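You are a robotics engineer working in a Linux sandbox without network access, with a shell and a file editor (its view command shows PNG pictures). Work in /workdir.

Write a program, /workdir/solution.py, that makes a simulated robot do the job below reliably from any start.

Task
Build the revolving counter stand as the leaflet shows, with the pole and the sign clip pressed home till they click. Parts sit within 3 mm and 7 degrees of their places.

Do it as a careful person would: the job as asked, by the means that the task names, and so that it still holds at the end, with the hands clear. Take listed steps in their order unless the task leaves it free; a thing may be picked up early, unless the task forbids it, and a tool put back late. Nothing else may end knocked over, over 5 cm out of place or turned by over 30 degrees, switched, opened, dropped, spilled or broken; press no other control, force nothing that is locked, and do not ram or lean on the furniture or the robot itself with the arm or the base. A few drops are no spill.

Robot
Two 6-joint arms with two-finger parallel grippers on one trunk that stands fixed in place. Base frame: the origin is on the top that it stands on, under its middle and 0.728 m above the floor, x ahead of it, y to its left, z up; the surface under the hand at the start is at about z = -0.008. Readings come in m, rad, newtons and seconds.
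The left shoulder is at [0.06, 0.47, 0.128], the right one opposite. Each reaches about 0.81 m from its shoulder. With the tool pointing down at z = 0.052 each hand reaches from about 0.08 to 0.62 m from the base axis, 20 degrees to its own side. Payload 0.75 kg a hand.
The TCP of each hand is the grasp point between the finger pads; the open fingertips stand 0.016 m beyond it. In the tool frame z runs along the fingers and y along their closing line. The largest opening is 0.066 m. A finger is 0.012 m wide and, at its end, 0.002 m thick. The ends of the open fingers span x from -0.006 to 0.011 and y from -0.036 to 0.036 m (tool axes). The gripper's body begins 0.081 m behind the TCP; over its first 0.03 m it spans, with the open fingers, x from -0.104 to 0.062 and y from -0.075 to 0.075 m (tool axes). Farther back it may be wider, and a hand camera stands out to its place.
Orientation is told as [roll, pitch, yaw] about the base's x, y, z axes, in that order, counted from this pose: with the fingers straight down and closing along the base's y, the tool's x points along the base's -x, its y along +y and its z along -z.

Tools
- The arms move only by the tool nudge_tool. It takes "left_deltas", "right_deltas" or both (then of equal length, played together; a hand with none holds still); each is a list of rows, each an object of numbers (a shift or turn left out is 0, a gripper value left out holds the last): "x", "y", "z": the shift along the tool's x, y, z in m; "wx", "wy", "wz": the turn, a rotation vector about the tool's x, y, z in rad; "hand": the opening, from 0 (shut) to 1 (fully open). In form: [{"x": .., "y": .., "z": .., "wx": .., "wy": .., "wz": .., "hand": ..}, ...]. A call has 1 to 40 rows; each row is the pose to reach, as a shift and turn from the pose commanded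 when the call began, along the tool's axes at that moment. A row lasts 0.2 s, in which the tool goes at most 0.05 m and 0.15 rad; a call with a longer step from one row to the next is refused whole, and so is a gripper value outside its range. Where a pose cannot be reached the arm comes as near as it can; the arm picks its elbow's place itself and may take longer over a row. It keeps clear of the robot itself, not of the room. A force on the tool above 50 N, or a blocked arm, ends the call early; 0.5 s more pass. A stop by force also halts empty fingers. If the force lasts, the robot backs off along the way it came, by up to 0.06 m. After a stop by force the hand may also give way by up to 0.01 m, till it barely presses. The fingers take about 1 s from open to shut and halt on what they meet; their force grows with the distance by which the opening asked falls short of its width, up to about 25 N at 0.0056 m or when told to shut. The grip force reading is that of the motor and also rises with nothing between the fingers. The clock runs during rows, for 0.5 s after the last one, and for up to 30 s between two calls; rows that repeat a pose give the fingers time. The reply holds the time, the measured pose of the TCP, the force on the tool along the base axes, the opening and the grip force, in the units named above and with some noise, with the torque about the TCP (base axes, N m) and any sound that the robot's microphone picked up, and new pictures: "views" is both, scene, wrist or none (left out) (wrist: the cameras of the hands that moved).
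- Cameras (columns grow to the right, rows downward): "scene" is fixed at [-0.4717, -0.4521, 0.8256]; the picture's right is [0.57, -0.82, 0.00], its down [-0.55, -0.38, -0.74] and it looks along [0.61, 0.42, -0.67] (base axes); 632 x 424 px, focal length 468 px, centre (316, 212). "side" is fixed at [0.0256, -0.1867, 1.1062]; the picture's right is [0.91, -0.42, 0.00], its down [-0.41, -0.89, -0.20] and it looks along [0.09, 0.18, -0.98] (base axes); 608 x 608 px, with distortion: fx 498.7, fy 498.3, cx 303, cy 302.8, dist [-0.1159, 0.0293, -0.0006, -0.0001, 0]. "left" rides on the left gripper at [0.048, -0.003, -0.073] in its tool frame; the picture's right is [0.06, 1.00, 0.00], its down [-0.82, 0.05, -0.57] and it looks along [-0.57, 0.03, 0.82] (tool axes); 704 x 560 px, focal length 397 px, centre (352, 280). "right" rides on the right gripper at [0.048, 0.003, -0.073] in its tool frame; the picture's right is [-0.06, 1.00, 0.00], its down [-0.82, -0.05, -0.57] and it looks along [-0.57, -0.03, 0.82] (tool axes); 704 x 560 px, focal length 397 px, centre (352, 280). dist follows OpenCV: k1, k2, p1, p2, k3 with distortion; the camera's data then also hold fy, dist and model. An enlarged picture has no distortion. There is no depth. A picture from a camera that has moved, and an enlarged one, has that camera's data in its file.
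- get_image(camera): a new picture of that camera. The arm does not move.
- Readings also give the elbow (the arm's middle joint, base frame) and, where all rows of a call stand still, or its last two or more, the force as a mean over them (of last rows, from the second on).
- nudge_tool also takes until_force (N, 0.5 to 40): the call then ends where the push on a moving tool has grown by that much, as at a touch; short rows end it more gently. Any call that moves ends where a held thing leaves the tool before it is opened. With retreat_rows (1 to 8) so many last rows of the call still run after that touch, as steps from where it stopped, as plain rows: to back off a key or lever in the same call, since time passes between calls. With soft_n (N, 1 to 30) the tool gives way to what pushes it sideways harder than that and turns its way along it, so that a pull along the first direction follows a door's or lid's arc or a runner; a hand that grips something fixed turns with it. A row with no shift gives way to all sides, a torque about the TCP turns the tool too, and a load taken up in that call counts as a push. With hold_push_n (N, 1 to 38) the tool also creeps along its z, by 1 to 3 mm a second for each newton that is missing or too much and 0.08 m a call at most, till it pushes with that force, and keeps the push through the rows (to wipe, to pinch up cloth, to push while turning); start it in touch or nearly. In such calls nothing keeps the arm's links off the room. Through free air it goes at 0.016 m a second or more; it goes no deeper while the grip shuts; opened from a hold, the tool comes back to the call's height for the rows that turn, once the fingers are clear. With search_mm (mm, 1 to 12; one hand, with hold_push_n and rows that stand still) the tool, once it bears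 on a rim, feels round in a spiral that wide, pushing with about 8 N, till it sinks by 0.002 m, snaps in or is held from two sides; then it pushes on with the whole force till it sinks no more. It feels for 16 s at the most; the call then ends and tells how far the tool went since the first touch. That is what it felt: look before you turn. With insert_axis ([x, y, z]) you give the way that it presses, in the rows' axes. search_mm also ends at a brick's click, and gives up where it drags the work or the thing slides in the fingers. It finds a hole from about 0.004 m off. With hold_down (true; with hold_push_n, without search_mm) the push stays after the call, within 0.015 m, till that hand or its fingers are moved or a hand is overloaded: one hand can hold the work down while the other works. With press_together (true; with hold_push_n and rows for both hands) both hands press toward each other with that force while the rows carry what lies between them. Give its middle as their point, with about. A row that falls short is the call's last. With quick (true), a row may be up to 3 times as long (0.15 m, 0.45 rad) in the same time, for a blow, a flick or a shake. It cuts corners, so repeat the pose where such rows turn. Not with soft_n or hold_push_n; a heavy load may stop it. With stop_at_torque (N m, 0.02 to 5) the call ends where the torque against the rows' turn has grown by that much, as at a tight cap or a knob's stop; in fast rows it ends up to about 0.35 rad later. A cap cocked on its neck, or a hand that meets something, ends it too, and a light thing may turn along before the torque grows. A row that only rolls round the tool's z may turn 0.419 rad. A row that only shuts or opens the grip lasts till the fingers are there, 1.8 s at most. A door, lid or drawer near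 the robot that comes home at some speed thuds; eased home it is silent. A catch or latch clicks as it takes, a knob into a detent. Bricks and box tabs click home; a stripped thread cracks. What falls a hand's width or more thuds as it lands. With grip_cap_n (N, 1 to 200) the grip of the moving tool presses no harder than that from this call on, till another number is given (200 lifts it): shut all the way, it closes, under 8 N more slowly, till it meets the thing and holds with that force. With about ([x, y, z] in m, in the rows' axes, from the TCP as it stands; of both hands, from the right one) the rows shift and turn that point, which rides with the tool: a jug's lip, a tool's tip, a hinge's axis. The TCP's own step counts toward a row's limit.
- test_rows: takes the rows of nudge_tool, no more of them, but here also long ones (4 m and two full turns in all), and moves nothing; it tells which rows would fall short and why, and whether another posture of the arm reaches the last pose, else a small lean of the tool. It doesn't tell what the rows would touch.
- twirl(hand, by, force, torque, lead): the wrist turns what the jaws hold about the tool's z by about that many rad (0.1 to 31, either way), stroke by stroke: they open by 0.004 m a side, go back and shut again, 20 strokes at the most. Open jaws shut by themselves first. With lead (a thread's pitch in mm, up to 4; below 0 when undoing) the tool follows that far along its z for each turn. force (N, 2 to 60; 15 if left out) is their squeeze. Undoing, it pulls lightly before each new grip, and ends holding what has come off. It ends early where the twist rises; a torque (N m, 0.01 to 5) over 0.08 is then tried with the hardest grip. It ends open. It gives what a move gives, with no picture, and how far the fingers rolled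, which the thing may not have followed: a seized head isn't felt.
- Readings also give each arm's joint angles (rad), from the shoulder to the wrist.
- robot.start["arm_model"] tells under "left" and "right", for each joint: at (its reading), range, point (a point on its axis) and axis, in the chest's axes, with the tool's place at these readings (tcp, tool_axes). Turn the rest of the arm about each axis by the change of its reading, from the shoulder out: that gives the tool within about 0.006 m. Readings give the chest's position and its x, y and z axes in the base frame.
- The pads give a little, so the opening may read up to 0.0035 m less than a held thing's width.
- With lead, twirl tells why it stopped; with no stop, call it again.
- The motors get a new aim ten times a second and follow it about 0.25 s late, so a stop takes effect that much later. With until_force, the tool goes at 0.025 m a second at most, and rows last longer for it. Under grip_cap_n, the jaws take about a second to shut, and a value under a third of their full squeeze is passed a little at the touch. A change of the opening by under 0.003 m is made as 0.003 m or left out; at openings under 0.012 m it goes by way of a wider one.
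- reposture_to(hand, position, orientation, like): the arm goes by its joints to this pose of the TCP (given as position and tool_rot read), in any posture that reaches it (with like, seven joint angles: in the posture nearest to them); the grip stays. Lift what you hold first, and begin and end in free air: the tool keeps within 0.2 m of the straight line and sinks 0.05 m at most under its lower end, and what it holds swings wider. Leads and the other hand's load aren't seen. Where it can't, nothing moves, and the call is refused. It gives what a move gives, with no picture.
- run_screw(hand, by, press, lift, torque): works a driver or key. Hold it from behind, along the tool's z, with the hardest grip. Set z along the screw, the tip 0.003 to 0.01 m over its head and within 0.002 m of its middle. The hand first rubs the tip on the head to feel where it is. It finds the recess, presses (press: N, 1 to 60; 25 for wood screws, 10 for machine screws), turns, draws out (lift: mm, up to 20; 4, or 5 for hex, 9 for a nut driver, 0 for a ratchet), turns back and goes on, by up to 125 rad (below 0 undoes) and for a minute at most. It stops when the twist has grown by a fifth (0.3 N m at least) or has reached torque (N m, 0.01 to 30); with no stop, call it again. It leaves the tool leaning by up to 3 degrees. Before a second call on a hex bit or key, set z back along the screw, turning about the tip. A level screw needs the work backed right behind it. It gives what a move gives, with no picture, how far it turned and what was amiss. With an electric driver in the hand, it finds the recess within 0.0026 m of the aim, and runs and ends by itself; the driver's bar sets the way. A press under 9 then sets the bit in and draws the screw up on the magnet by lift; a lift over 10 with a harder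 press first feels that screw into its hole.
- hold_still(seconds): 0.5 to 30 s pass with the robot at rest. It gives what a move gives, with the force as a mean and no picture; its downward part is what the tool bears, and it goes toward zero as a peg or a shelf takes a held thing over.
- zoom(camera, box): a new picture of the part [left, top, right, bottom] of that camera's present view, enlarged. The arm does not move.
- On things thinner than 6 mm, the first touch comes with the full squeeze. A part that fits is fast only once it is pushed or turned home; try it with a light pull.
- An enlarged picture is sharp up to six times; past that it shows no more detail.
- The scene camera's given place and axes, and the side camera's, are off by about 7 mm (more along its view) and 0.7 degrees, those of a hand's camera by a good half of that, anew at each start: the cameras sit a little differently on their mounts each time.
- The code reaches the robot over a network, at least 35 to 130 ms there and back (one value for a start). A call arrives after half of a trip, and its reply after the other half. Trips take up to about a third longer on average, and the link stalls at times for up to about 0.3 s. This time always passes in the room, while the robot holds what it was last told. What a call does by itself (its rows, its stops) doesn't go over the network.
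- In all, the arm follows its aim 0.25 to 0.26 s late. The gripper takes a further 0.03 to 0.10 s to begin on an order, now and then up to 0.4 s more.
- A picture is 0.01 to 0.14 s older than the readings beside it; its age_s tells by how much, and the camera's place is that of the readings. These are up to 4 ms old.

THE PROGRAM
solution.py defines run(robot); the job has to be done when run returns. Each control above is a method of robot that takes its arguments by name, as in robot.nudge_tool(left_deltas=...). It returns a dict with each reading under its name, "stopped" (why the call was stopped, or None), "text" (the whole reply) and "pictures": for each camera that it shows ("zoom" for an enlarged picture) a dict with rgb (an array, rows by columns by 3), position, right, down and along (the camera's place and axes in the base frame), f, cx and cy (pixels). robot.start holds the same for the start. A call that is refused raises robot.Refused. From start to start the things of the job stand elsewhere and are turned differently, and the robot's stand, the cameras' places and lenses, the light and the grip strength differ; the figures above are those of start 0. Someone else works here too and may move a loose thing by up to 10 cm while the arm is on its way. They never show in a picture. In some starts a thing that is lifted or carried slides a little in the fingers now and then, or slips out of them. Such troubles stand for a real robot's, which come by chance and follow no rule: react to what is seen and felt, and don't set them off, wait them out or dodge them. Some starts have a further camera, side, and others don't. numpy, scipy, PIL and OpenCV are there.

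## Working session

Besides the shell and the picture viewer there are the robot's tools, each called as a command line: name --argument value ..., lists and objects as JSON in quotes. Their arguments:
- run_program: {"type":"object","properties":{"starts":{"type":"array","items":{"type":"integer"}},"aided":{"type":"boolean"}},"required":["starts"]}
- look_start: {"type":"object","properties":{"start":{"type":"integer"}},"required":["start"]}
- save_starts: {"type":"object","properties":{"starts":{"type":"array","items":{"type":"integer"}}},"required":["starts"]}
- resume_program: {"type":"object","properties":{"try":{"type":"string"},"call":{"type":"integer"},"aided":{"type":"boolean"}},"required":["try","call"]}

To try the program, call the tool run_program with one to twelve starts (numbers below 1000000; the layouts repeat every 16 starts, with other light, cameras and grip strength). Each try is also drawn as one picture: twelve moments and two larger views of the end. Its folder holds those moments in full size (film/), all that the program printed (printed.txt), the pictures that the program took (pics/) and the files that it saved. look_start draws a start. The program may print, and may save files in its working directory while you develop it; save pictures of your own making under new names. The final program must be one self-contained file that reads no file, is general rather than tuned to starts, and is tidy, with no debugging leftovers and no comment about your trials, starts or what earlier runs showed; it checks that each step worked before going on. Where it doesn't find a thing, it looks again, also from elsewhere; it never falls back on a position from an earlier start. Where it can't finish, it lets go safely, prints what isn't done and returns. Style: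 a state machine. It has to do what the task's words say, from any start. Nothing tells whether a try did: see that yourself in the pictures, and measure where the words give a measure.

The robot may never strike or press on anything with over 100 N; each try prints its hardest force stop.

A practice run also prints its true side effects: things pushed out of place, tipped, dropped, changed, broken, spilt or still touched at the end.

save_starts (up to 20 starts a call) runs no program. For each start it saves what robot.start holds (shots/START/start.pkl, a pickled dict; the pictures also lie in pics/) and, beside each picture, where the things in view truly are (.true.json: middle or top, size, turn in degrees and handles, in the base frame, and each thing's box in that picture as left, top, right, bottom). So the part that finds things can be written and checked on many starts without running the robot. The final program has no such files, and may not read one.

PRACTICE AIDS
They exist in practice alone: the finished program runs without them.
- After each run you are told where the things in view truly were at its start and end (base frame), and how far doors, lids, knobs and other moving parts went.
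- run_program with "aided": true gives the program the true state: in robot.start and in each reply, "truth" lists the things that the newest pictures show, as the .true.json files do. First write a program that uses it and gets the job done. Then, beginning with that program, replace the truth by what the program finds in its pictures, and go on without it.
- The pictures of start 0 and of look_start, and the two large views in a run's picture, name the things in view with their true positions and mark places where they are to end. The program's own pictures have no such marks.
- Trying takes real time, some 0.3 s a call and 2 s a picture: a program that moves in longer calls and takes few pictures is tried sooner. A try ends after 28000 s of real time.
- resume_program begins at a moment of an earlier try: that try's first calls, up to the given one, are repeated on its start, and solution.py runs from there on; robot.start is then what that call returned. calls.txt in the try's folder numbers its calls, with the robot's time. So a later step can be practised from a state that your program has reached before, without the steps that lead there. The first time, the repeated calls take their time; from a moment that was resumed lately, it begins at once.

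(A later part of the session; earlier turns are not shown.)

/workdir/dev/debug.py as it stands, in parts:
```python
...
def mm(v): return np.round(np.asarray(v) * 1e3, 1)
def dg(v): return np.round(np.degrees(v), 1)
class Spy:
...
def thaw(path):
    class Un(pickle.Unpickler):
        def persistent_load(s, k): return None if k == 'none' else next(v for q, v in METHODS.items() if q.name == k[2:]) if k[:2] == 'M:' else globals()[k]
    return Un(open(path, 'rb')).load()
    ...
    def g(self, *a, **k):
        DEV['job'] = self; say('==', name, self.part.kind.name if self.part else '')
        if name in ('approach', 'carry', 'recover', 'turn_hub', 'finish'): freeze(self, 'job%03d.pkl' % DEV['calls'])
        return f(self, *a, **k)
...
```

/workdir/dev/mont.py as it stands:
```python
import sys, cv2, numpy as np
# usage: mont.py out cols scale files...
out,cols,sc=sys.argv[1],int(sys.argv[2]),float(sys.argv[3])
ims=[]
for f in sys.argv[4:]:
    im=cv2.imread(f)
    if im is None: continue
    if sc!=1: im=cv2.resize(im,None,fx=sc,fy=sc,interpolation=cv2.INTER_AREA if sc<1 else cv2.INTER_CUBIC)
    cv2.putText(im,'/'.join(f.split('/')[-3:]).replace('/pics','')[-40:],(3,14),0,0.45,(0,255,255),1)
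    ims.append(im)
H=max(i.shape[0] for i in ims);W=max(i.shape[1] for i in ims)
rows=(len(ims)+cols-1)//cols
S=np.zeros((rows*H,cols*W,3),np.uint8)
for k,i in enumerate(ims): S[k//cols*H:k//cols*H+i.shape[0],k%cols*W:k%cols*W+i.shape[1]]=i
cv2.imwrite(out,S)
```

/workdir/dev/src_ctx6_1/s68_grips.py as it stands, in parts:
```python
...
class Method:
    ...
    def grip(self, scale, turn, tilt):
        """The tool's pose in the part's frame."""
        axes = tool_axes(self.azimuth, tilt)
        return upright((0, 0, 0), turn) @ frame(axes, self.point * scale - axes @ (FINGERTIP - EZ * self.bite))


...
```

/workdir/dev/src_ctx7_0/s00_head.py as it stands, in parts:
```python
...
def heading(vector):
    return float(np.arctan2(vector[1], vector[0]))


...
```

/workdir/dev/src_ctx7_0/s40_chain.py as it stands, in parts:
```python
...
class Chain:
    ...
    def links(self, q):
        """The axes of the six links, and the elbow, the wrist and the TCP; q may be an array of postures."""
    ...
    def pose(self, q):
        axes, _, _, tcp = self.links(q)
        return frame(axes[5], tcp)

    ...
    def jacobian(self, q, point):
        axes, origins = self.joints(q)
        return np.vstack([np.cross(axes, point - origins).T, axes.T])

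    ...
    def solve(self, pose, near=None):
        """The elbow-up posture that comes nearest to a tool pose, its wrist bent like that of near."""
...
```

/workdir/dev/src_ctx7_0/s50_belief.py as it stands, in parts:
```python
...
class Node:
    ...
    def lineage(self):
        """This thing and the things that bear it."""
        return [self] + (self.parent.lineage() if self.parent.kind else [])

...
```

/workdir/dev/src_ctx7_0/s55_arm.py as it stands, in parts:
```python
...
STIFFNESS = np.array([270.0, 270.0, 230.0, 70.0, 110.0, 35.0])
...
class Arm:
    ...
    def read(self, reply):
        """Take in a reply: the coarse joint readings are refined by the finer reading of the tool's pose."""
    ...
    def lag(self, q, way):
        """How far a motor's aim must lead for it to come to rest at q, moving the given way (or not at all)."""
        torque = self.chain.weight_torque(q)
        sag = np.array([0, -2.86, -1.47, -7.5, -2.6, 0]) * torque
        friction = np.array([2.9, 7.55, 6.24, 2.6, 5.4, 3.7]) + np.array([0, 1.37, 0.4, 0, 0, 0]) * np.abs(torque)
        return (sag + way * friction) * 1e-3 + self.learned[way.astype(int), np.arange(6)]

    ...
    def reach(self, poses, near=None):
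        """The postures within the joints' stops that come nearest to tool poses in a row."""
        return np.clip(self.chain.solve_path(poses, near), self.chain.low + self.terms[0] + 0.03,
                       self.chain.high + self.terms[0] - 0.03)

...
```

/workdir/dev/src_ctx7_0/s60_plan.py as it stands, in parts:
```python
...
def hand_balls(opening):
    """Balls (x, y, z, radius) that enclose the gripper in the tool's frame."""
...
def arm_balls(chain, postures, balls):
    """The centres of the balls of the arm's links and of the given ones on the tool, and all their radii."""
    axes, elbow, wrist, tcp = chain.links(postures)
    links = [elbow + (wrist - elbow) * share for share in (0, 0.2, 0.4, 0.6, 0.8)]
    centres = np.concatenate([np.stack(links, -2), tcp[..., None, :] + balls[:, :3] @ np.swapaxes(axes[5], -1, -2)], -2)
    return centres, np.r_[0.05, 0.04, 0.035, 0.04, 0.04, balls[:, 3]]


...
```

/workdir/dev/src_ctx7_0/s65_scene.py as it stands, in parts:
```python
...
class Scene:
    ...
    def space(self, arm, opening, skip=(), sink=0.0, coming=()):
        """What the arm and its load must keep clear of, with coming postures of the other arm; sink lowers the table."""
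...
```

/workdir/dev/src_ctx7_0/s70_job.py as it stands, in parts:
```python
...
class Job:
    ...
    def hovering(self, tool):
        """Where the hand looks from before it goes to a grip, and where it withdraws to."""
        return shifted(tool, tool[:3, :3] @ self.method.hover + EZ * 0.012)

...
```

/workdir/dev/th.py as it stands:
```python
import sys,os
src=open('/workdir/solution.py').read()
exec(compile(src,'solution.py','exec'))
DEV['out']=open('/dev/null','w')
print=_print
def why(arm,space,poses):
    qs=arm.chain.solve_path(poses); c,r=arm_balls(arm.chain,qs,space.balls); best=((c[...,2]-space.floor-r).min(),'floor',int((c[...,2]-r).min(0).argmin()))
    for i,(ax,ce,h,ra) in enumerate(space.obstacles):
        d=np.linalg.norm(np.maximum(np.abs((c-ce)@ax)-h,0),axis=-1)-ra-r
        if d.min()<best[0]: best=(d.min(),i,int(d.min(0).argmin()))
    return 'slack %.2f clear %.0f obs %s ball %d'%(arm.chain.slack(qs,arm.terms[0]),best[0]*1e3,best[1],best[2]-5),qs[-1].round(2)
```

View /workdir/dev/m.png

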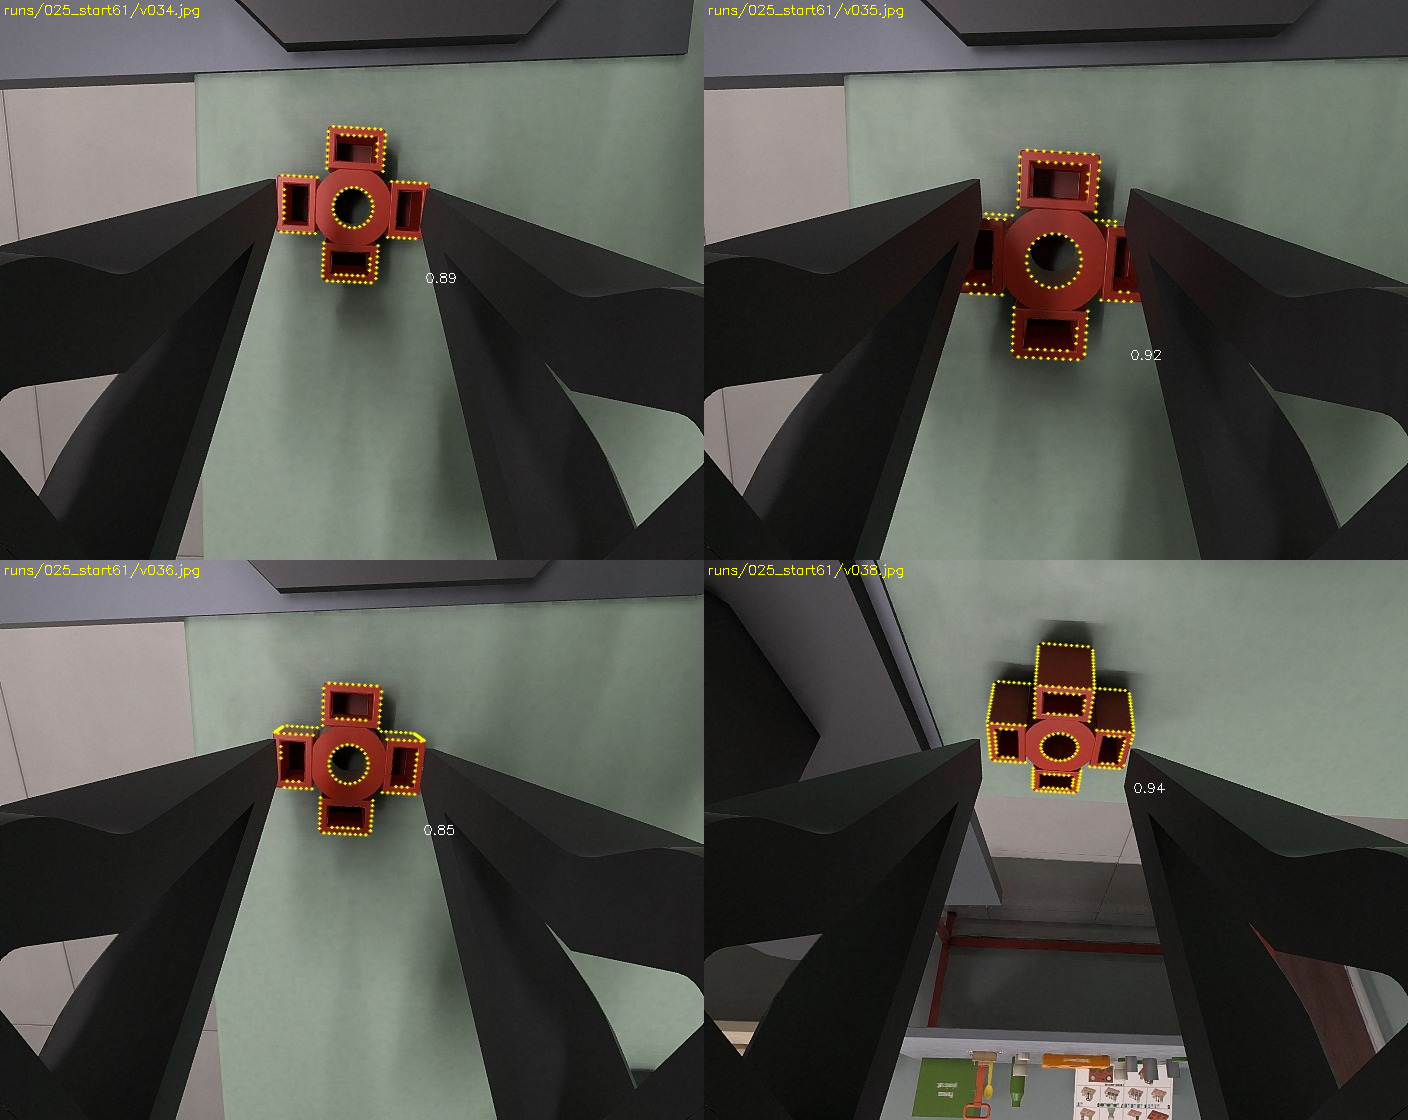

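```bash
cd /workdir/dev && cat > t6.py <<'EOF'
exec(open('th.py').read())
import sys
def tilt_of(grip): return round(float(np.degrees(np.arccos(-grip[2,2]))))
for run,ns in (('025_start61',(101,109)),('025_start67',(103,))):
    start,log,_=pickle.load(open(f'../runs/{run}/rec.pkl','rb'))
    for n in ns:
        job=thaw(f'../runs/{run}/job{n:03d}.pkl'); sc=job.scene; arm=job.arm; g=job.grip
        tool=job.part.pose@g.pose
        print(run,n,tilt_of(g.pose),'az',dg(heading(tool[:3,2])),mm(tool[:3,3]),why(arm,sc.space(arm,g.opening,job.part.lineage(),0.015),[job.hovering(tool),tool]))
        for k in (n-3,n-2,n-1):
            name,kw,r=log[k]; print('  ',k+1,name,r.get('left_position'),r.get('left_contact_force'),r.get('left_wrist_torque'),r.get('left_joint angles'),r.get('stopped'))
print(start['arm_model']['left'])
EOF
python3 t6.py; grep -l "meet the robot" ../runs/*/log.txt; grep -h -B6 "meet the robot" ../runs/*/log.txt | grep -E "==|SHORT" | cut -c1-200
```

```text
025_start61 101 24 az 84.3 [ 38.4 326.6  21. ] ('slack 0.57 clear 22 obs 7 ball 17', array([-1.7 , -0.09,  2.53, -0.01,  1.12, -0.02]))
   99 nudge_tool [0.0282, 0.3187, 0.0383] [-0.9, -0.7, 12.3] [0.4, -0.06, -0.03] [1.676, -0.138, 0.0, 2.491, 0.086, 1.185, 0.021] None
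   100 get_image None None None None None
   101 nudge_tool [0.0282, 0.3187, 0.038] [-0.4, -4.9, 4.8] [-0.34, -0.02, 0.02] [1.677, -0.141, 0.0, 2.494, 0.084, 1.182, 0.023] stopped in row 3 (left hand): the force on the tool passed its limit at 60 N (the readings are from after the stop); the commanded pose is now the measured one
025_start61 109 14 az 84.3 [ 38.5 328.4  22.3] ('slack 0.47 clear 17 obs 7 ball 5', array([-1.71, -0.25,  2.63, -0.01,  1.01, -0.03]))
   107 nudge_tool [0.031, 0.324, 0.0399] [-2.0, 1.4, 6.7] [0.36, -0.08, -0.08] [1.677, -0.304, 0.0, 2.594, 0.075, 1.077, 0.024] None
   108 get_image None None None None None
   109 nudge_tool [0.0306, 0.3248, 0.0294] [-0.6, -4.8, 8.0] [-0.18, 0.01, -0.05] [1.684, -0.278, 0.0, 2.618, 0.075, 1.021, 0.028] stopped in row 3 (left hand): the force on the tool passed its limit at 55 N (the readings are from after the stop); the commanded pose is now the measured one
025_start67 103 22 az -132.3 [171.7 312.3  17.4] ('slack 0.46 clear 10 obs 38 ball 12', array([-0.56, -0.19,  2.64, -0.52,  0.83,  2.13]))
   101 get_image None None None None None
   102 nudge_tool [0.1775, 0.3149, 0.0241] [3.1, 1.2, 8.8] [0.14, 0.33, -0.17] [0.55, -0.229, 0.0, 2.637, 0.492, 0.846, -2.079] None
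   103 reposture_to [0.1776, 0.3153, 0.024] [-3.2, 2.3, -2.8] [-0.07, -0.17, 0.08] [0.55, -0.229, 0.0, 2.637, 0.49, 0.845, -2.077] None
{'at': [0.39636, -0.2878, 0.0, 1.7085, -0.0014, 1.73067, 0.39514], 'range': [[-3.05433, 3.05433], [-1.81514, 1.22173], [0.0, 0.0], [0.03491, 3.10669], [-3.05433, 3.05433], [-1.8326, 2.19911], [-3.05433, 3.05433]], 'point': [[0.06, 0.47, -0.048], [0.06, 0.47, 0.0], [0.06, 0.47, 0.0], [0.0341, 0.4808, 0.3046], [0.2165, 0.4045, 0.3345], [0.3077, 0.3663, 0.3495], [0.3068, 0.3668, 0.2447]], 'axis': [[0.0, 0.0, -1.0], [0.3861, 0.9224, 0.0], [0.0, 0.0, 0.0], [0.3861, 0.9224, 0.0], [-0.9121, 0.3818, -0.1496], [0.3859, 0.9225, 0.0015], [0.0085, -0.0051, 1.0]], 'slides': [False, False, False, False, False, False, False], 'tcp': [0.3061, 0.3673, 0.1497], 'tool_axes': [[-1.0, 0.0003, 0.0077], [0.0003, 1.0, 0.0051], [-0.0077, 0.0051, -1.0]]}
../runs/019_start3/log.txt
../runs/019_start4/log.txt
../runs/022_start3/log.txt
../runs/023_start3/log.txt
../runs/023_start36/log.txt
../runs/024_start51/log.txt
../runs/024_start58/log.txt
../runs/025_start67/log.txt
[ 99] == approach hub
[101] == grasp hub
[104] SHORT ["left hand out of reach, approached as far as the arm can: row 3 (row 3: the arm would meet the robot's body; short by 0.008 m and 0.0 rad)"]
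[289] == approach sign card
[291] == grasp sign card
[292] SHORT ["right hand out of reach, approached as far as the arm can: row 4 (row 4: the arm would meet the robot's body; short by 0.005 m and 0.0 rad)"]
[103] == approach hub
[105] == grasp hub
[108] SHORT ["left hand out of reach, approached as far as the arm can: row 3 (row 3: the arm would meet the robot's body; short by 0.008 m and 0.0 rad)"]
[103] == approach hub
[105] == grasp hub
[108] SHORT ["left hand out of reach, approached as far as the arm can: row 3 (row 3: the arm would meet the robot's body; short by 0.008 m and 0.0 rad)"]
[106] == approach hub
[108] == grasp hub
[111] SHORT ["left hand out of reach, approached as far as the arm can: row 2 (row 2: the arm would meet the robot's body; short by 0.006 m and 0.0 rad)"]
[103] == approach hub
[105] == grasp hub
[108] SHORT ["left hand out of reach, approached as far as the arm can: row 3 (row 3: the arm would meet the robot's body; short by 0.008 m and 0.0 rad)"]
[330] == approach sign card
[332] == grasp sign card
[335] SHORT ["right hand out of reach, approached as far as the arm can: row 1 (row 1: the arm would meet the robot's body; short by 0.004 m and 0.0 rad)"]
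[ 96] == choose_hand hub
[ 97] == approach hub
[ 99] == grasp hub
[102] SHORT ["left hand out of reach, approached as far as the arm can: row 2 (row 2: the arm would meet the robot's body; short by 0.003 m and 0.0 rad)"]
```

View /workdir/runs/025_start61/film.png

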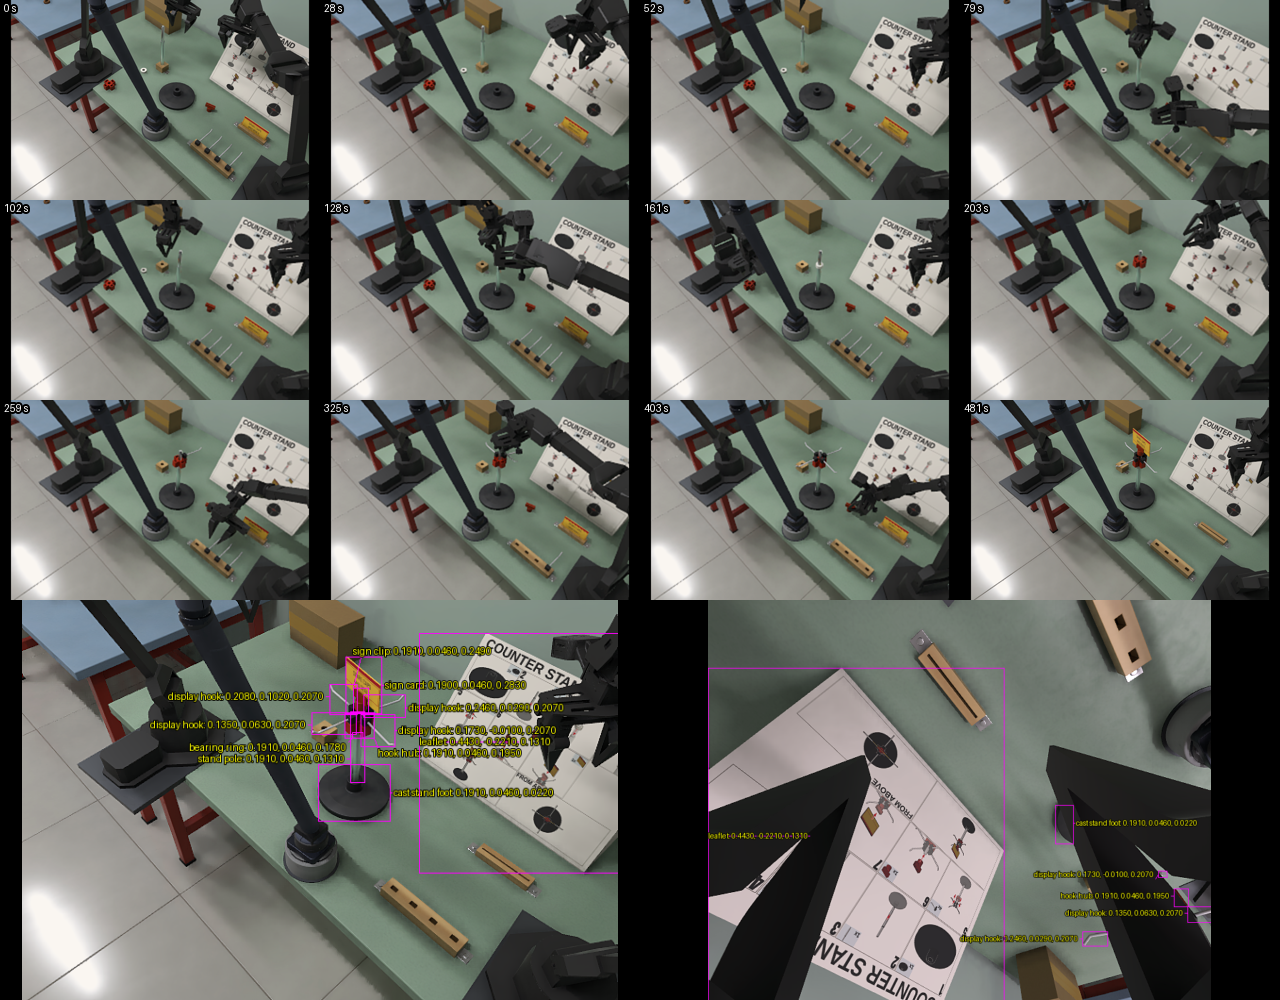

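```bash
cd /workdir/dev && cat > t7.py <<'EOF'
exec(open('th.py').read())
import glob
start,log,_=pickle.load(open('../runs/025_start61/rec.pkl','rb'))
for n in (101,109):
    job=thaw(f'../runs/025_start61/job{n:03d}.pkl'); arm=job.arm
    tool=job.part.pose@job.grip.pose; q1=arm.reach([tool],arm.posture)[0]; dq=q1-arm.posture
    J=arm.chain.jacobian(q1,tool[:3,3]); tau=STIFFNESS*(arm.lag(q1,np.sign(dq))-arm.lag(q1,0*dq))
    print(n,dq.round(3),'tau',tau.round(2),'F',np.linalg.solve(J.T,tau).round(1))
    print(log[n-1][1]); print(log[n-1][2]['text'])
    ax,el,wr,tcp=arm.chain.links(q1); print('elbow',mm(el),'wrist',mm(wr),'tcp',mm(tcp))
    c,r=arm_balls(arm.chain,q1,hand_balls(0.035)); print(np.c_[mm(c),mm(r)][5:15])
EOF
python3 t7.py; grep -n "card" ../runs/025_start67/log.txt | head
```

```text
101 [ 0.003  0.036  0.044 -0.001 -0.072  0.007] tau [ 1.08  3.86  1.7  -0.17 -0.64  0.03] F [  3.8  -5.7 -18.2   1.9   0.8   0.4]
{'left_deltas': [{'x': 0.0003356249328252403, 'y': -0.0006465152210302395, 'z': 0.006007139833232117, 'wx': -0.0042801376366796914, 'wy': 0.000588976959195489, 'wz': -0.001016509560058714}, {'x': 0.0007174237125727734, 'y': 6.811818454240462e-05, 'z': 0.012195484167500492, 'wx': -0.005269871178518367, 'wy': 0.001984289357393983, 'wz': 0.0012835569796624399}, {'x': 0.0011039140110037926, 'y': 0.000796265850699418, 'z': 0.018380350307977758, 'wx': -0.0063284294421729025, 'wy': 0.003375019219662623, 'wz': 0.0009318902546802338}]}
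time: 149.5
left_position: [0.0282, 0.3187, 0.038]
left_tool_rot: [-0.054, 0.395, -1.616]
left_contact_force: [-0.4, -4.9, 4.8]
left_wrist_torque: [-0.34, -0.02, 0.02]
left_width: 0.0349
left_gripper_force: 0.0
left_joint angles: [1.677, -0.141, 0.0, 2.494, 0.084, 1.182, 0.023]
left_elbow: [0.0581, 0.4541, 0.4329]
right_position: [0.1809, -0.3204, 0.3384]
right_tool_rot: [0.03, -0.016, 0.911]
right_contact_force: [-0.5, -0.9, -0.1]
right_wrist_torque: [0.02, 0.01, 0.01]
right_width: 0.0659
right_gripper_force: 0.1
right_joint angles: [0.86, -0.483, 0.0, 1.655, 0.031, 1.958, -0.038]
right_elbow: [0.004, -0.536, 0.421]
left joints allow a turn about the tool's z of: [2.967, -2.967]
chest position: [-0.0001, 0.0, 0.1279]
chest axes: [[1.0, 0.0, 0.0], [0.0, 1.0, 0.0001], [0.0, -0.0001, 1.0]]
stops so far: 1, the hardest at 60 N
stopped in row 3 (left hand): the force on the tool passed its limit at 60 N (the readings are from after the stop); the commanded pose is now the measured one
elbow [ 55.8 438.  432.2] wrist [ 30.3 245.6 203.4] tcp [ 38.4 326.6  21. ]
[[ 30.3 245.5 203.6  42. ]
 [ 31.7 259.7 171.7  38. ]
 [ 33.1 273.9 139.7  38. ]
 [ 27.  211.9  87.8  33. ]
 [ 30.  241.8 108.9  33. ]
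 [ 39.7 340.5 114.8  14. ]
 [ 37.2 315.1 125.4  24. ]
 [ 84.1 281.2 112.3  28. ]
 [-15.4 291.  112.3  28. ]
 [ -2.3 304.3  75.   24. ]]
109 [ 0.003  0.02   0.016 -0.005 -0.028  0.003] tau [ 1.08  3.64  1.76 -0.17 -0.7   0.03] F [  4.5  -7.8 -19.4   1.8   1.1   0.3]
{'left_deltas': [{'x': 0.00024280112624147643, 'y': 0.0005243769583654564, 'z': 0.0059575011052513185, 'wx': -0.0027285414184928156, 'wy': -0.00034974791932556644, 'wz': 0.0005212761769285873}, {'x': 0.0004287722944048, 'y': 0.00020757816560644515, 'z': 0.011933351118217472, 'wx': -0.0053529841009520825, 'wy': 0.0003506409629309465, 'wz': 0.005054587558748502}, {'x': 0.0005359611205361658, 'y': -0.0005541629030197635, 'z': 0.017842305354292057, 'wx': -0.0007290951615383021, 'wy': 0.0009578558950044261, 'wz': 0.0004350661973050966}]}
time: 157.9
left_position: [0.0306, 0.3248, 0.0294]
left_tool_rot: [-0.049, 0.222, -1.615]
left_contact_force: [-0.6, -4.8, 8.0]
left_wrist_torque: [-0.18, 0.01, -0.05]
left_width: 0.0349
left_gripper_force: 0.1
left_joint angles: [1.684, -0.278, 0.0, 2.618, 0.075, 1.021, 0.028]
left_elbow: [0.0632, 0.4949, 0.4329]
right_position: [0.1809, -0.3203, 0.3384]
right_tool_rot: [0.03, -0.016, 0.911]
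right_contact_force: [-0.6, -1.1, 0.6]
right_wrist_torque: [0.05, 0.03, 0.05]
right_width: 0.0659
right_gripper_force: 0.0
right_joint angles: [0.86, -0.483, 0.0, 1.655, 0.031, 1.958, -0.038]
right_elbow: [0.004, -0.536, 0.421]
left joints allow a turn about the tool's z of: [0.698, -0.524]
chest position: [-0.0001, 0.0, 0.1279]
chest axes: [[1.0, 0.0, 0.0], [0.0, 1.0, 0.0002], [0.0, -0.0002, 1.0]]
stops so far: 2, the hardest at 60 N
stopped in row 3 (left hand): the force on the tool passed its limit at 55 N (the readings are from after the stop); the commanded pose is now the measured one
elbow [ 62.  484.8 433.5] wrist [ 33.7 280.1 216. ] tcp [ 38.5 328.4  22.3]
[[ 33.7 280.1 216.3  42. ]
 [ 34.5 288.5 182.4  38. ]
 [ 35.4 297.  148.4  38. ]
 [ 28.5 227.  108.1  33. ]
 [ 31.7 260.1 123.7  33. ]
 [ 41.5 358.3 112.3  14. ]
 [ 39.2 335.1 127.1  24. ]
 [ 85.9 299.3 119.3  28. ]
 [-13.6 309.1 119.3  28. ]
 [ -1.2 315.8  80.   24. ]]
6:[  7]    v003 r sign card    share 0.81 n 138 surprise 2.4 moved [ 3.5 12.5  1.1] [-6.5  2.6  2.7] off [-173.7  -11.5    1.7]
7:[  9]    v004 r sign card    share 0.83 n  92 surprise 1.5 moved [-0.5 -7.1 -2. ] [ 0.8  0.  -0.1] off [-173.    -6.6    2.2]
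15:[ 13]    v006 r sign card REJECTED share 0.31 merit 0.31 n 145/193
16:[ 13]        NOT SEEN sign card 0 of 1 [0.31] max 0.31
535:[322] == choose_hand sign card
536:[324] == approach sign card
538:[324] == recover sign card
539:[324] == choose_hand sign card
540:[324] == approach sign card
542:[324] == recover sign card
```

```bash
cd /workdir/dev && R=../runs/025_start67; python3 mont.py m.png 2 1 $R/v003.jpg $R/p003.jpg $R/v004.jpg $R/p004.jpg; head -30 $R/log.txt | cut -c1-170
```

```text
[  0]    v001 l fingers      share 1.00 n 148 surprise 1.8 moved [0. 0. 0.] [0. 0. 0.] off 
[  0]    v002 r fingers      share 0.99 n 148 surprise 1.1 moved [0. 0. 0.] [0. 0. 0.] off 
[  7]    v003 r hook         share 0.91 n  80 surprise 0.9 moved [-1.6  0.1  2.5] [ 0.6 -0.2 -2.5] off [-4.3 -5.9  2. ]
[  7]    v003 r hook         share 0.91 n  91 surprise 0.6 moved [ 3.4 -0.4  0.1] [ 0.2 -0.3 -2.1] off [-8.8 -8.1  2.9]
[  7]    v003 r sign clip    share 0.84 n 180 surprise 0.5 moved [ 0.2 -0.  -1.4] [ 0.3 -0.3 -3.2] off [-6.5 -9.7  2.1]
[  7]    v003 r sign card    share 0.81 n 138 surprise 2.4 moved [ 3.5 12.5  1.1] [-6.5  2.6  2.7] off [-173.7  -11.5    1.7]
[  9]    v004 r sign card    share 0.83 n  92 surprise 1.5 moved [-0.5 -7.1 -2. ] [ 0.8  0.  -0.1] off [-173.    -6.6    2.2]
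[  9]    v004 r hook         share 0.85 n  35 surprise 0.8 moved [ 0.1 -1.6 -1.3] [ 0.1  0.1 -0.1] off [ 3.7 -2.6  3.3]
[  9]    v004 r hook         share 0.88 n 131 surprise 0.6 moved [ 0.2 -0.  -0.8] [-0.7 -0.2 -0.5] off [ 3.9 -5.2  3.5]
[  9]    v004 r sign clip    share 0.81 n 211 surprise 1.2 moved [-0.5 -0.2 -0.5] [ 0.5 -0.1  1. ] off [-1.9 -5.6  3.4]
[  9]    v004 r foot         share 0.84 n 223 surprise 1.4 moved [-0.6 -0.1 -6.3] [ 0.1 -0.6  0. ] off [ -5.7 -18.1   3.4]
[  9]    v004 r hook         share 0.87 n 108 surprise 0.5 moved [ 0.9 -0.6  0.6] [-0.4  0.1 -0.5] off [-0.5 -5.2  1.2]
[  9]    v004 r hook         share 0.87 n 131 surprise 0.8 moved [ 1.9 -0.6 -1.5] [-0.6  0.2 -0.7] off [-0.2 -5.4  2.5]
[ 13]    v006 r foot         share 0.97 n  45 surprise 0.9 moved [-0.3 -4.8  3.1] [ 0.1  0.  -0. ] off [ -3.9 -16.    2.8]
[ 13]    v006 r sign card REJECTED share 0.31 merit 0.31 n 145/193
[ 13]        NOT SEEN sign card 0 of 1 [0.31] max 0.31
[ 13]    v006 r hook         share 0.92 n  82 surprise 0.7 moved [-0.2  0.5 -1.7] [ 0.2  0.3 -0. ] off [-0.1 -4.4  3.1]
[ 13]    v006 r hook         share 0.88 n 119 surprise 0.7 moved [ 0.3 -0.3 -0. ] [0.4 0.2 0.4] off [-1.1 -6.9  2.6]
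[ 13]    v006 r hook         share 0.91 n  98 surprise 0.7 moved [-0.5  0.7 -0.6] [ 0.1 -0.1  0.1] off [-0.5 -4.8  1.3]
[ 13]    v006 r hook         share 0.92 n 115 surprise 0.4 moved [-0.1 -0.2 -0.1] [0.2 0.1 0.3] off [-0.9 -6.   2.2]
[ 13]    v006 r sign clip    share 0.87 n 195 surprise 1.2 moved [ 1.6 -1.2  0.9] [-0.1 -0.  -0.3] off [-1.1 -8.8  3.1]
[ 15]    v007 r foot         share 0.86 n 219 surprise 0.9 moved [-0.1  0.  -2. ] [ 0.  -0.1  0. ] off [ -3.2 -18.4   3.5]
[ 15]    v007 r sign clip    share 0.87 n 182 surprise 0.8 moved [-0.4  0.2  0.2] [-0.  -0.  -0.6] off [-2.6 -8.3  3.4]
[ 18]    v008 l foot         share 0.89 n 220 surprise 2.0 moved [ 14.3  10.5 -11.5] [-0.1 -1.6 -1. ] off [-3.4 -9.2  1.7]
[ 18]    v008 l hook         share 0.93 n 113 surprise 1.9 moved [-1.6  2.8  4. ] [-0.5  0.3  0.8] off [-1.9 -2.2  0. ]
[ 18]    v008 l hook         share 0.93 n 116 surprise 1.1 moved [-0.3  0.2  1.7] [-0.2  0.1  1. ] off [-2.3 -2.2  0.3]
[ 18]    v008 l sign clip    share 0.85 n 194 surprise 1.7 moved [ 0.7 -2.7  1. ] [-0.2  0.   0.5] off [-4.5 -3.1  2. ]
[ 18]    v008 l pole's block share 0.92 n 147 surprise 1.0 moved [ 0.4 -1.  -1.5] [-0.3 -0.1 -0.2] off [-14.2 -15.9  -2.8]
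[ 18]    v008 l bearing ring share 0.89 n  69 surprise 0.4 moved [-0.3  0.6 -0.4] [ 0.1  0.  -0. ] off [ -4.7 -18.2   3.1]
[ 18]    v008 l hub          share 0.84 n 157 surprise 1.5 moved [ 0.2  1.3 -1.3] [  3.1  -0.1 -12. ] off [-10.4 -17.6   3.4]
```

View /workdir/dev/m.png

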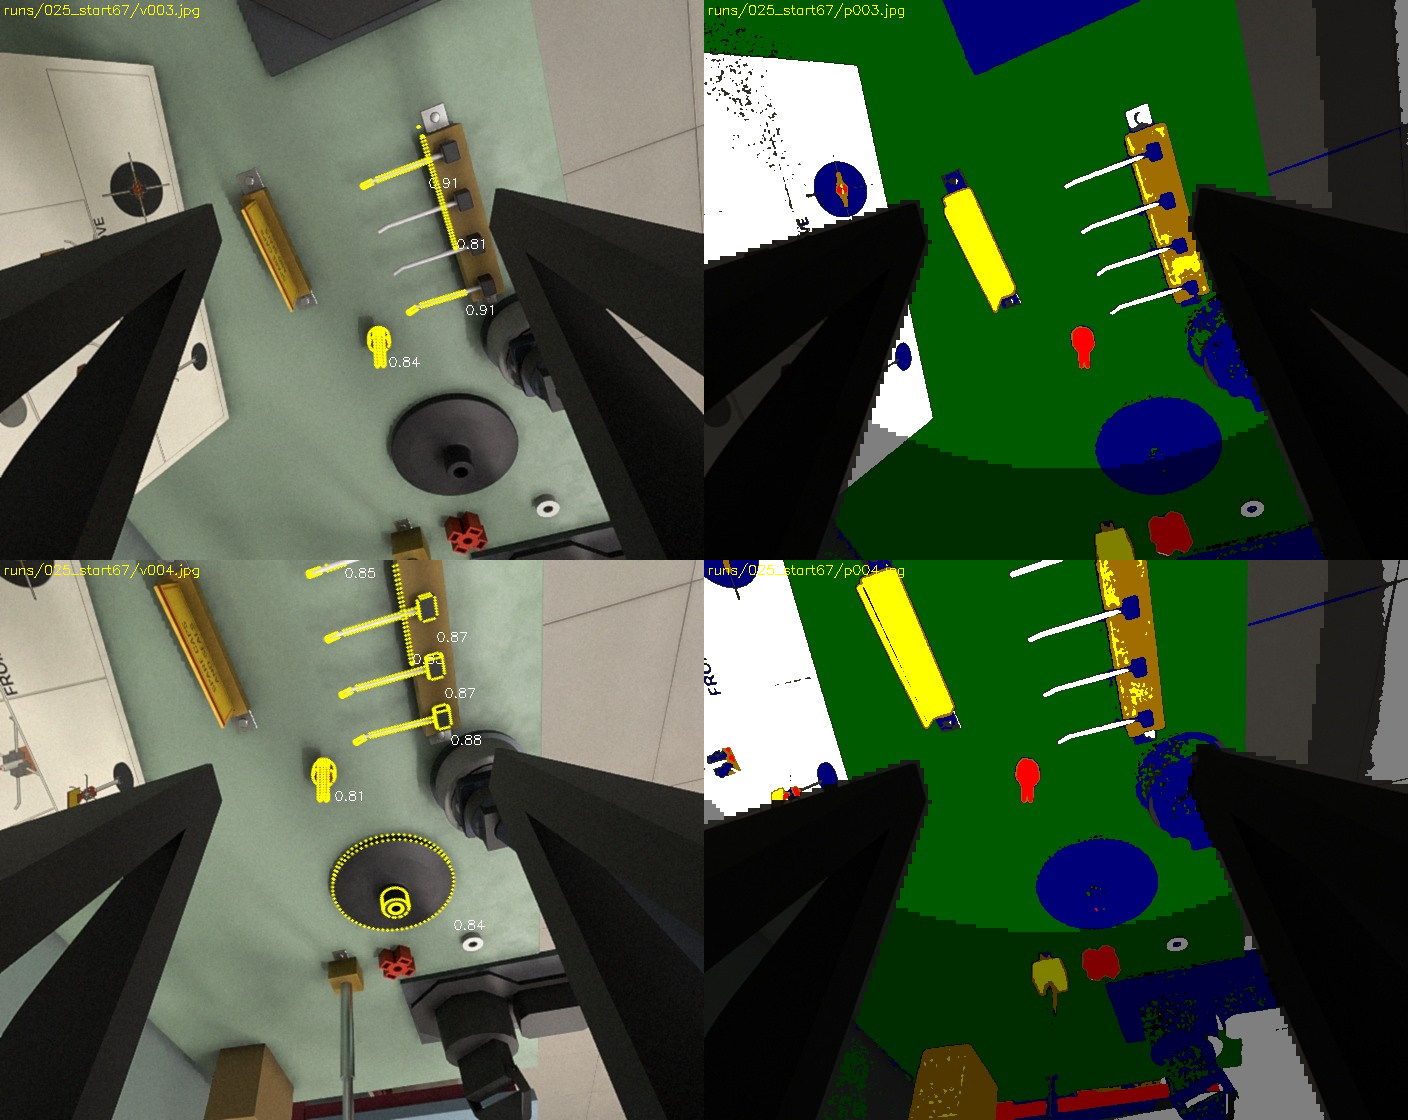

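```bash
cd /workdir/dev && cat replay.py scan.py rall.sh; du -sh ../runs; df -h /workdir | tail -1; ls ../runs | wc -l; ls ../runs/02*/c007.png
```

```text
"""replay.py RUN : feed recorded replies to the current solution.py (pictures and moves in recorded order)"""
import sys,os,pickle,cv2,glob
rec=glob.glob(f'/workdir/runs/{sys.argv[1]}*/rec.pkl')[0]
start,log,_=pickle.load(open(rec,'rb'))
out='/workdir/dev/rp/'+sys.argv[1]; os.makedirs(out,exist_ok=True); os.chdir(out)
for f in glob.glob('*.jpg'): os.remove(f)
class Fake:
    Refused=ValueError
    def __init__(s): s.start=start; s.i=0
    def __getattr__(s,name):
        def call(**kw):
            if s.i>=min(len(log),int(os.environ.get("N",99999))): raise EOFError('end of record')
            n,k,r=log[s.i]; s.i+=1
            assert (n in('zoom','get_image'))==(name in('zoom','get_image')),(s.i,n,name)
            r=dict(r); P={a:{**p,'rgb':cv2.imread(os.path.dirname(rec)+'/'+p['rgb'])[...,::-1].copy()} for a,p in r['pictures'].items()}
            if P: p=list(P.values())[0]; P={'zoom':p,'left':p,'right':p}
            r['pictures']=P; return r
        return call
g={}; exec(compile(open('/workdir/solution.py').read(),'solution.py','exec'),g); g['DEV']['replay']=True; g['run'](Fake())
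"""scan.py KIND maxdist 'old' 'new with {}' v1,v2,.. dirs.. : edge agreement of recorded sightings under changed model source"""
import sys,pickle,glob,cv2,numpy as np
kind,maxd,old,new,vals=sys.argv[1:6]; src=open('/workdir/dev/final.py').read(); assert old in src
S=[s for d in sys.argv[6:] for f in glob.glob(d+'/sights.pkl') for s in pickle.load(open(f,'rb')) if s['kind']==kind and np.linalg.norm(s['pose'][:3,3])<float(maxd)]
print(len(S),'sightings')
for v in vals.split(','):
    g={}; exec(src.replace(old,new.replace('{}',v)),g); K=[k for k in g.values() if isinstance(k,g['Kind']) and k.name==kind][0]; sh=[]
    for s in S:
        view=g['View'](dict(rgb=cv2.imdecode(s['png'],1),f=s['f'][0],cx=s['c'][0]+.5,cy=s['c'][1]+.5,right=[1,0,0],down=[0,1,0],along=[0,0,1],position=[0,0,0]))
        sh.append(g['refine'](view,K.shape,s['pose'],s['scale'],s['pose'],g['spread'](2,2),s['screens'],[4,3,2,1.5,1.5]).share)
    print(v,'%.3f'%np.mean(sh),np.round(sh[:14],2))
cd /workdir/dev
ls -d ../runs/01[12]_* | xargs -n1 basename | xargs -P2 -n1 python3 replay.py
for d in rp/01[12]_*; do echo $d; grep -A20 'scale' $d/log.txt | grep -v offsets | cut -c7-100 | sed 's/yaw.*tilt/t/; s/\[.*\] t/ t/' | tr '\n' ';' | sed 's/  */ /g'; echo; done
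5.7G	../runs
/dev/vda        252G  7.4G   74G  10% /
84
../runs/022_start1/c007.png
../runs/022_start10/c007.png
../runs/022_start3/c007.png
../runs/022_start8/c007.png
../runs/023_start1/c007.png
../runs/023_start3/c007.png
../runs/023_start36/c007.png
../runs/023_start37/c007.png
../runs/023_start44/c007.png
../runs/023_start45/c007.png
../runs/023_start46/c007.png
../runs/023_start47/c007.png
../runs/024_start45/c007.png
../runs/024_start48/c007.png
../runs/024_start49/c007.png
../runs/024_start50/c007.png
../runs/024_start51/c007.png
../runs/024_start52/c007.png
../runs/024_start53/c007.png
../runs/024_start54/c007.png
../runs/024_start55/c007.png
../runs/024_start56/c007.png
../runs/024_start58/c007.png
../runs/024_start59/c007.png
../runs/025_start39/c007.png
../runs/025_start41/c007.png
../runs/025_start57/c007.png
../runs/025_start60/c007.png
../runs/025_start61/c007.png
../runs/025_start62/c007.png
../runs/025_start63/c007.png
../runs/025_start64/c007.png
../runs/025_start65/c007.png
../runs/025_start66/c007.png
../runs/025_start67/c007.png
../runs/025_start68/c007.png
```

```bash
cd /workdir/dev && cat sl.py; python3 sl.py 022 023 024 025 | cut -c1-250; grep -h HEARD ../runs/02[2-5]*/log.txt | cut -c6- | sort | uniq -c
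```

```text
"""sl.py RUN: big in-hand moves, entry attempts per part, pushes"""
import sys,glob,re,numpy as np
for d in sorted(sum((glob.glob(f'/workdir/runs/{a}*') for a in sys.argv[1:]),[])):
    st=None; out=[]; n=0; push=0
    for l in open(d+'/log.txt'):
        m=re.match(r'\[ *(\d+)\] == (\w+) (.*)',l)
        if m:
            if st=='enter' and n>1: out.append('%s x%d@%s'%(part,n,m[1]))
            if st=='press': out.append('P%d'%push)
            st,part,n=m[2],(m[3].split() or [''])[-1],0; continue
        if 'settle' in l: n+=1
        m=re.search(r'nudge (\d+) to',l)
        if m: push=int(m[1])
        m=re.match(r'\[ *(\d+)\].* [lr] (.*?) +share.*moved \[(.*?)\] \[(.*?)\]',l)
        if m and st in('lift','carry','enter','lower') and m[2].split()[-1]==part:
            t,r=np.array(m[3].split(),float),np.array(m[4].split(),float)
            if (np.linalg.norm(t)>5 and part!='pole') or abs(t[2])>5 or np.linalg.norm(r)>5: out.append('SLIDE %s %s@%s %s %d'%(part,st,m[1],t.round().astype(int),np.linalg.norm(r)))
    print(d.split('/')[-1],'; '.join(out))
022_start1 SLIDE pole enter@43 [-6  0 12] 4; SLIDE pole enter@90 [ 2 -2  5] 0; pole x10@130
022_start10 P20
022_start3 P20; SLIDE hook carry@167 [-1 -1  1] 5; SLIDE hook carry@261 [0 0 0] 5
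022_start8 P8
023_start1 
023_start3 P20; P20; card x2@399
023_start36 P20; P14; SLIDE card carry@347 [8 0 4] 2; SLIDE card carry@347 [ 3 -2  4] 0; card x2@367
023_start37 P20
023_start44 SLIDE clip carry@313 [-15   0  12] 1
023_start45 P14
023_start46 SLIDE pole lift@34 [ 0 -1 33] 0; P26; SLIDE hub lift@120 [12  1  7] 26; P20; SLIDE card carry@348 [6 0 1] 3; SLIDE card carry@348 [-1 -4  4] 2
023_start47 P8
024_start45 SLIDE clip lift@304 [-16  -1  12] 1; P32
024_start48 P20
024_start49 P20; P20
024_start50 P14; P20
024_start51 SLIDE card lift@339 [-4  0  3] 0; SLIDE card carry@344 [7 0 2] 0; SLIDE card carry@344 [-1 -7  7] 0
024_start52 P8; P20
024_start53 SLIDE card carry@337 [ 0 -4  4] 4
024_start54 P20
024_start55 
024_start56 SLIDE pole lift@34 [ 0 -2 20] 0; P14; SLIDE hook carry@190 [0 0 0] 6
024_start58 hook x2@289; SLIDE clip lift@307 [-8  0  5] 1
024_start59 P26; SLIDE card carry@335 [11 -1  2] 6; SLIDE card carry@335 [ 0 -6  4] 0
025_start39 P8; P14
025_start41 P20; SLIDE hook lift@165 [2 0 6] 7; P20; SLIDE card lift@403 [-5  0  3] 0; SLIDE card carry@408 [10  0 -1] 4; SLIDE card carry@408 [-2 -7  5] 1
025_start57 P14
025_start60 P26; P32; card x2@430
025_start61 P20
025_start62 P14; P20
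025_start63 P20; P14
025_start64 P20
025_start65 P14; P20
025_start66 P20; SLIDE card carry@334 [6 0 0] 2
025_start67 SLIDE card carry@346 [6 0 3] 3
025_start68 SLIDE pole lift@34 [ 1  0 29] 0; P20; card x3@366
     68  HEARD snap
```

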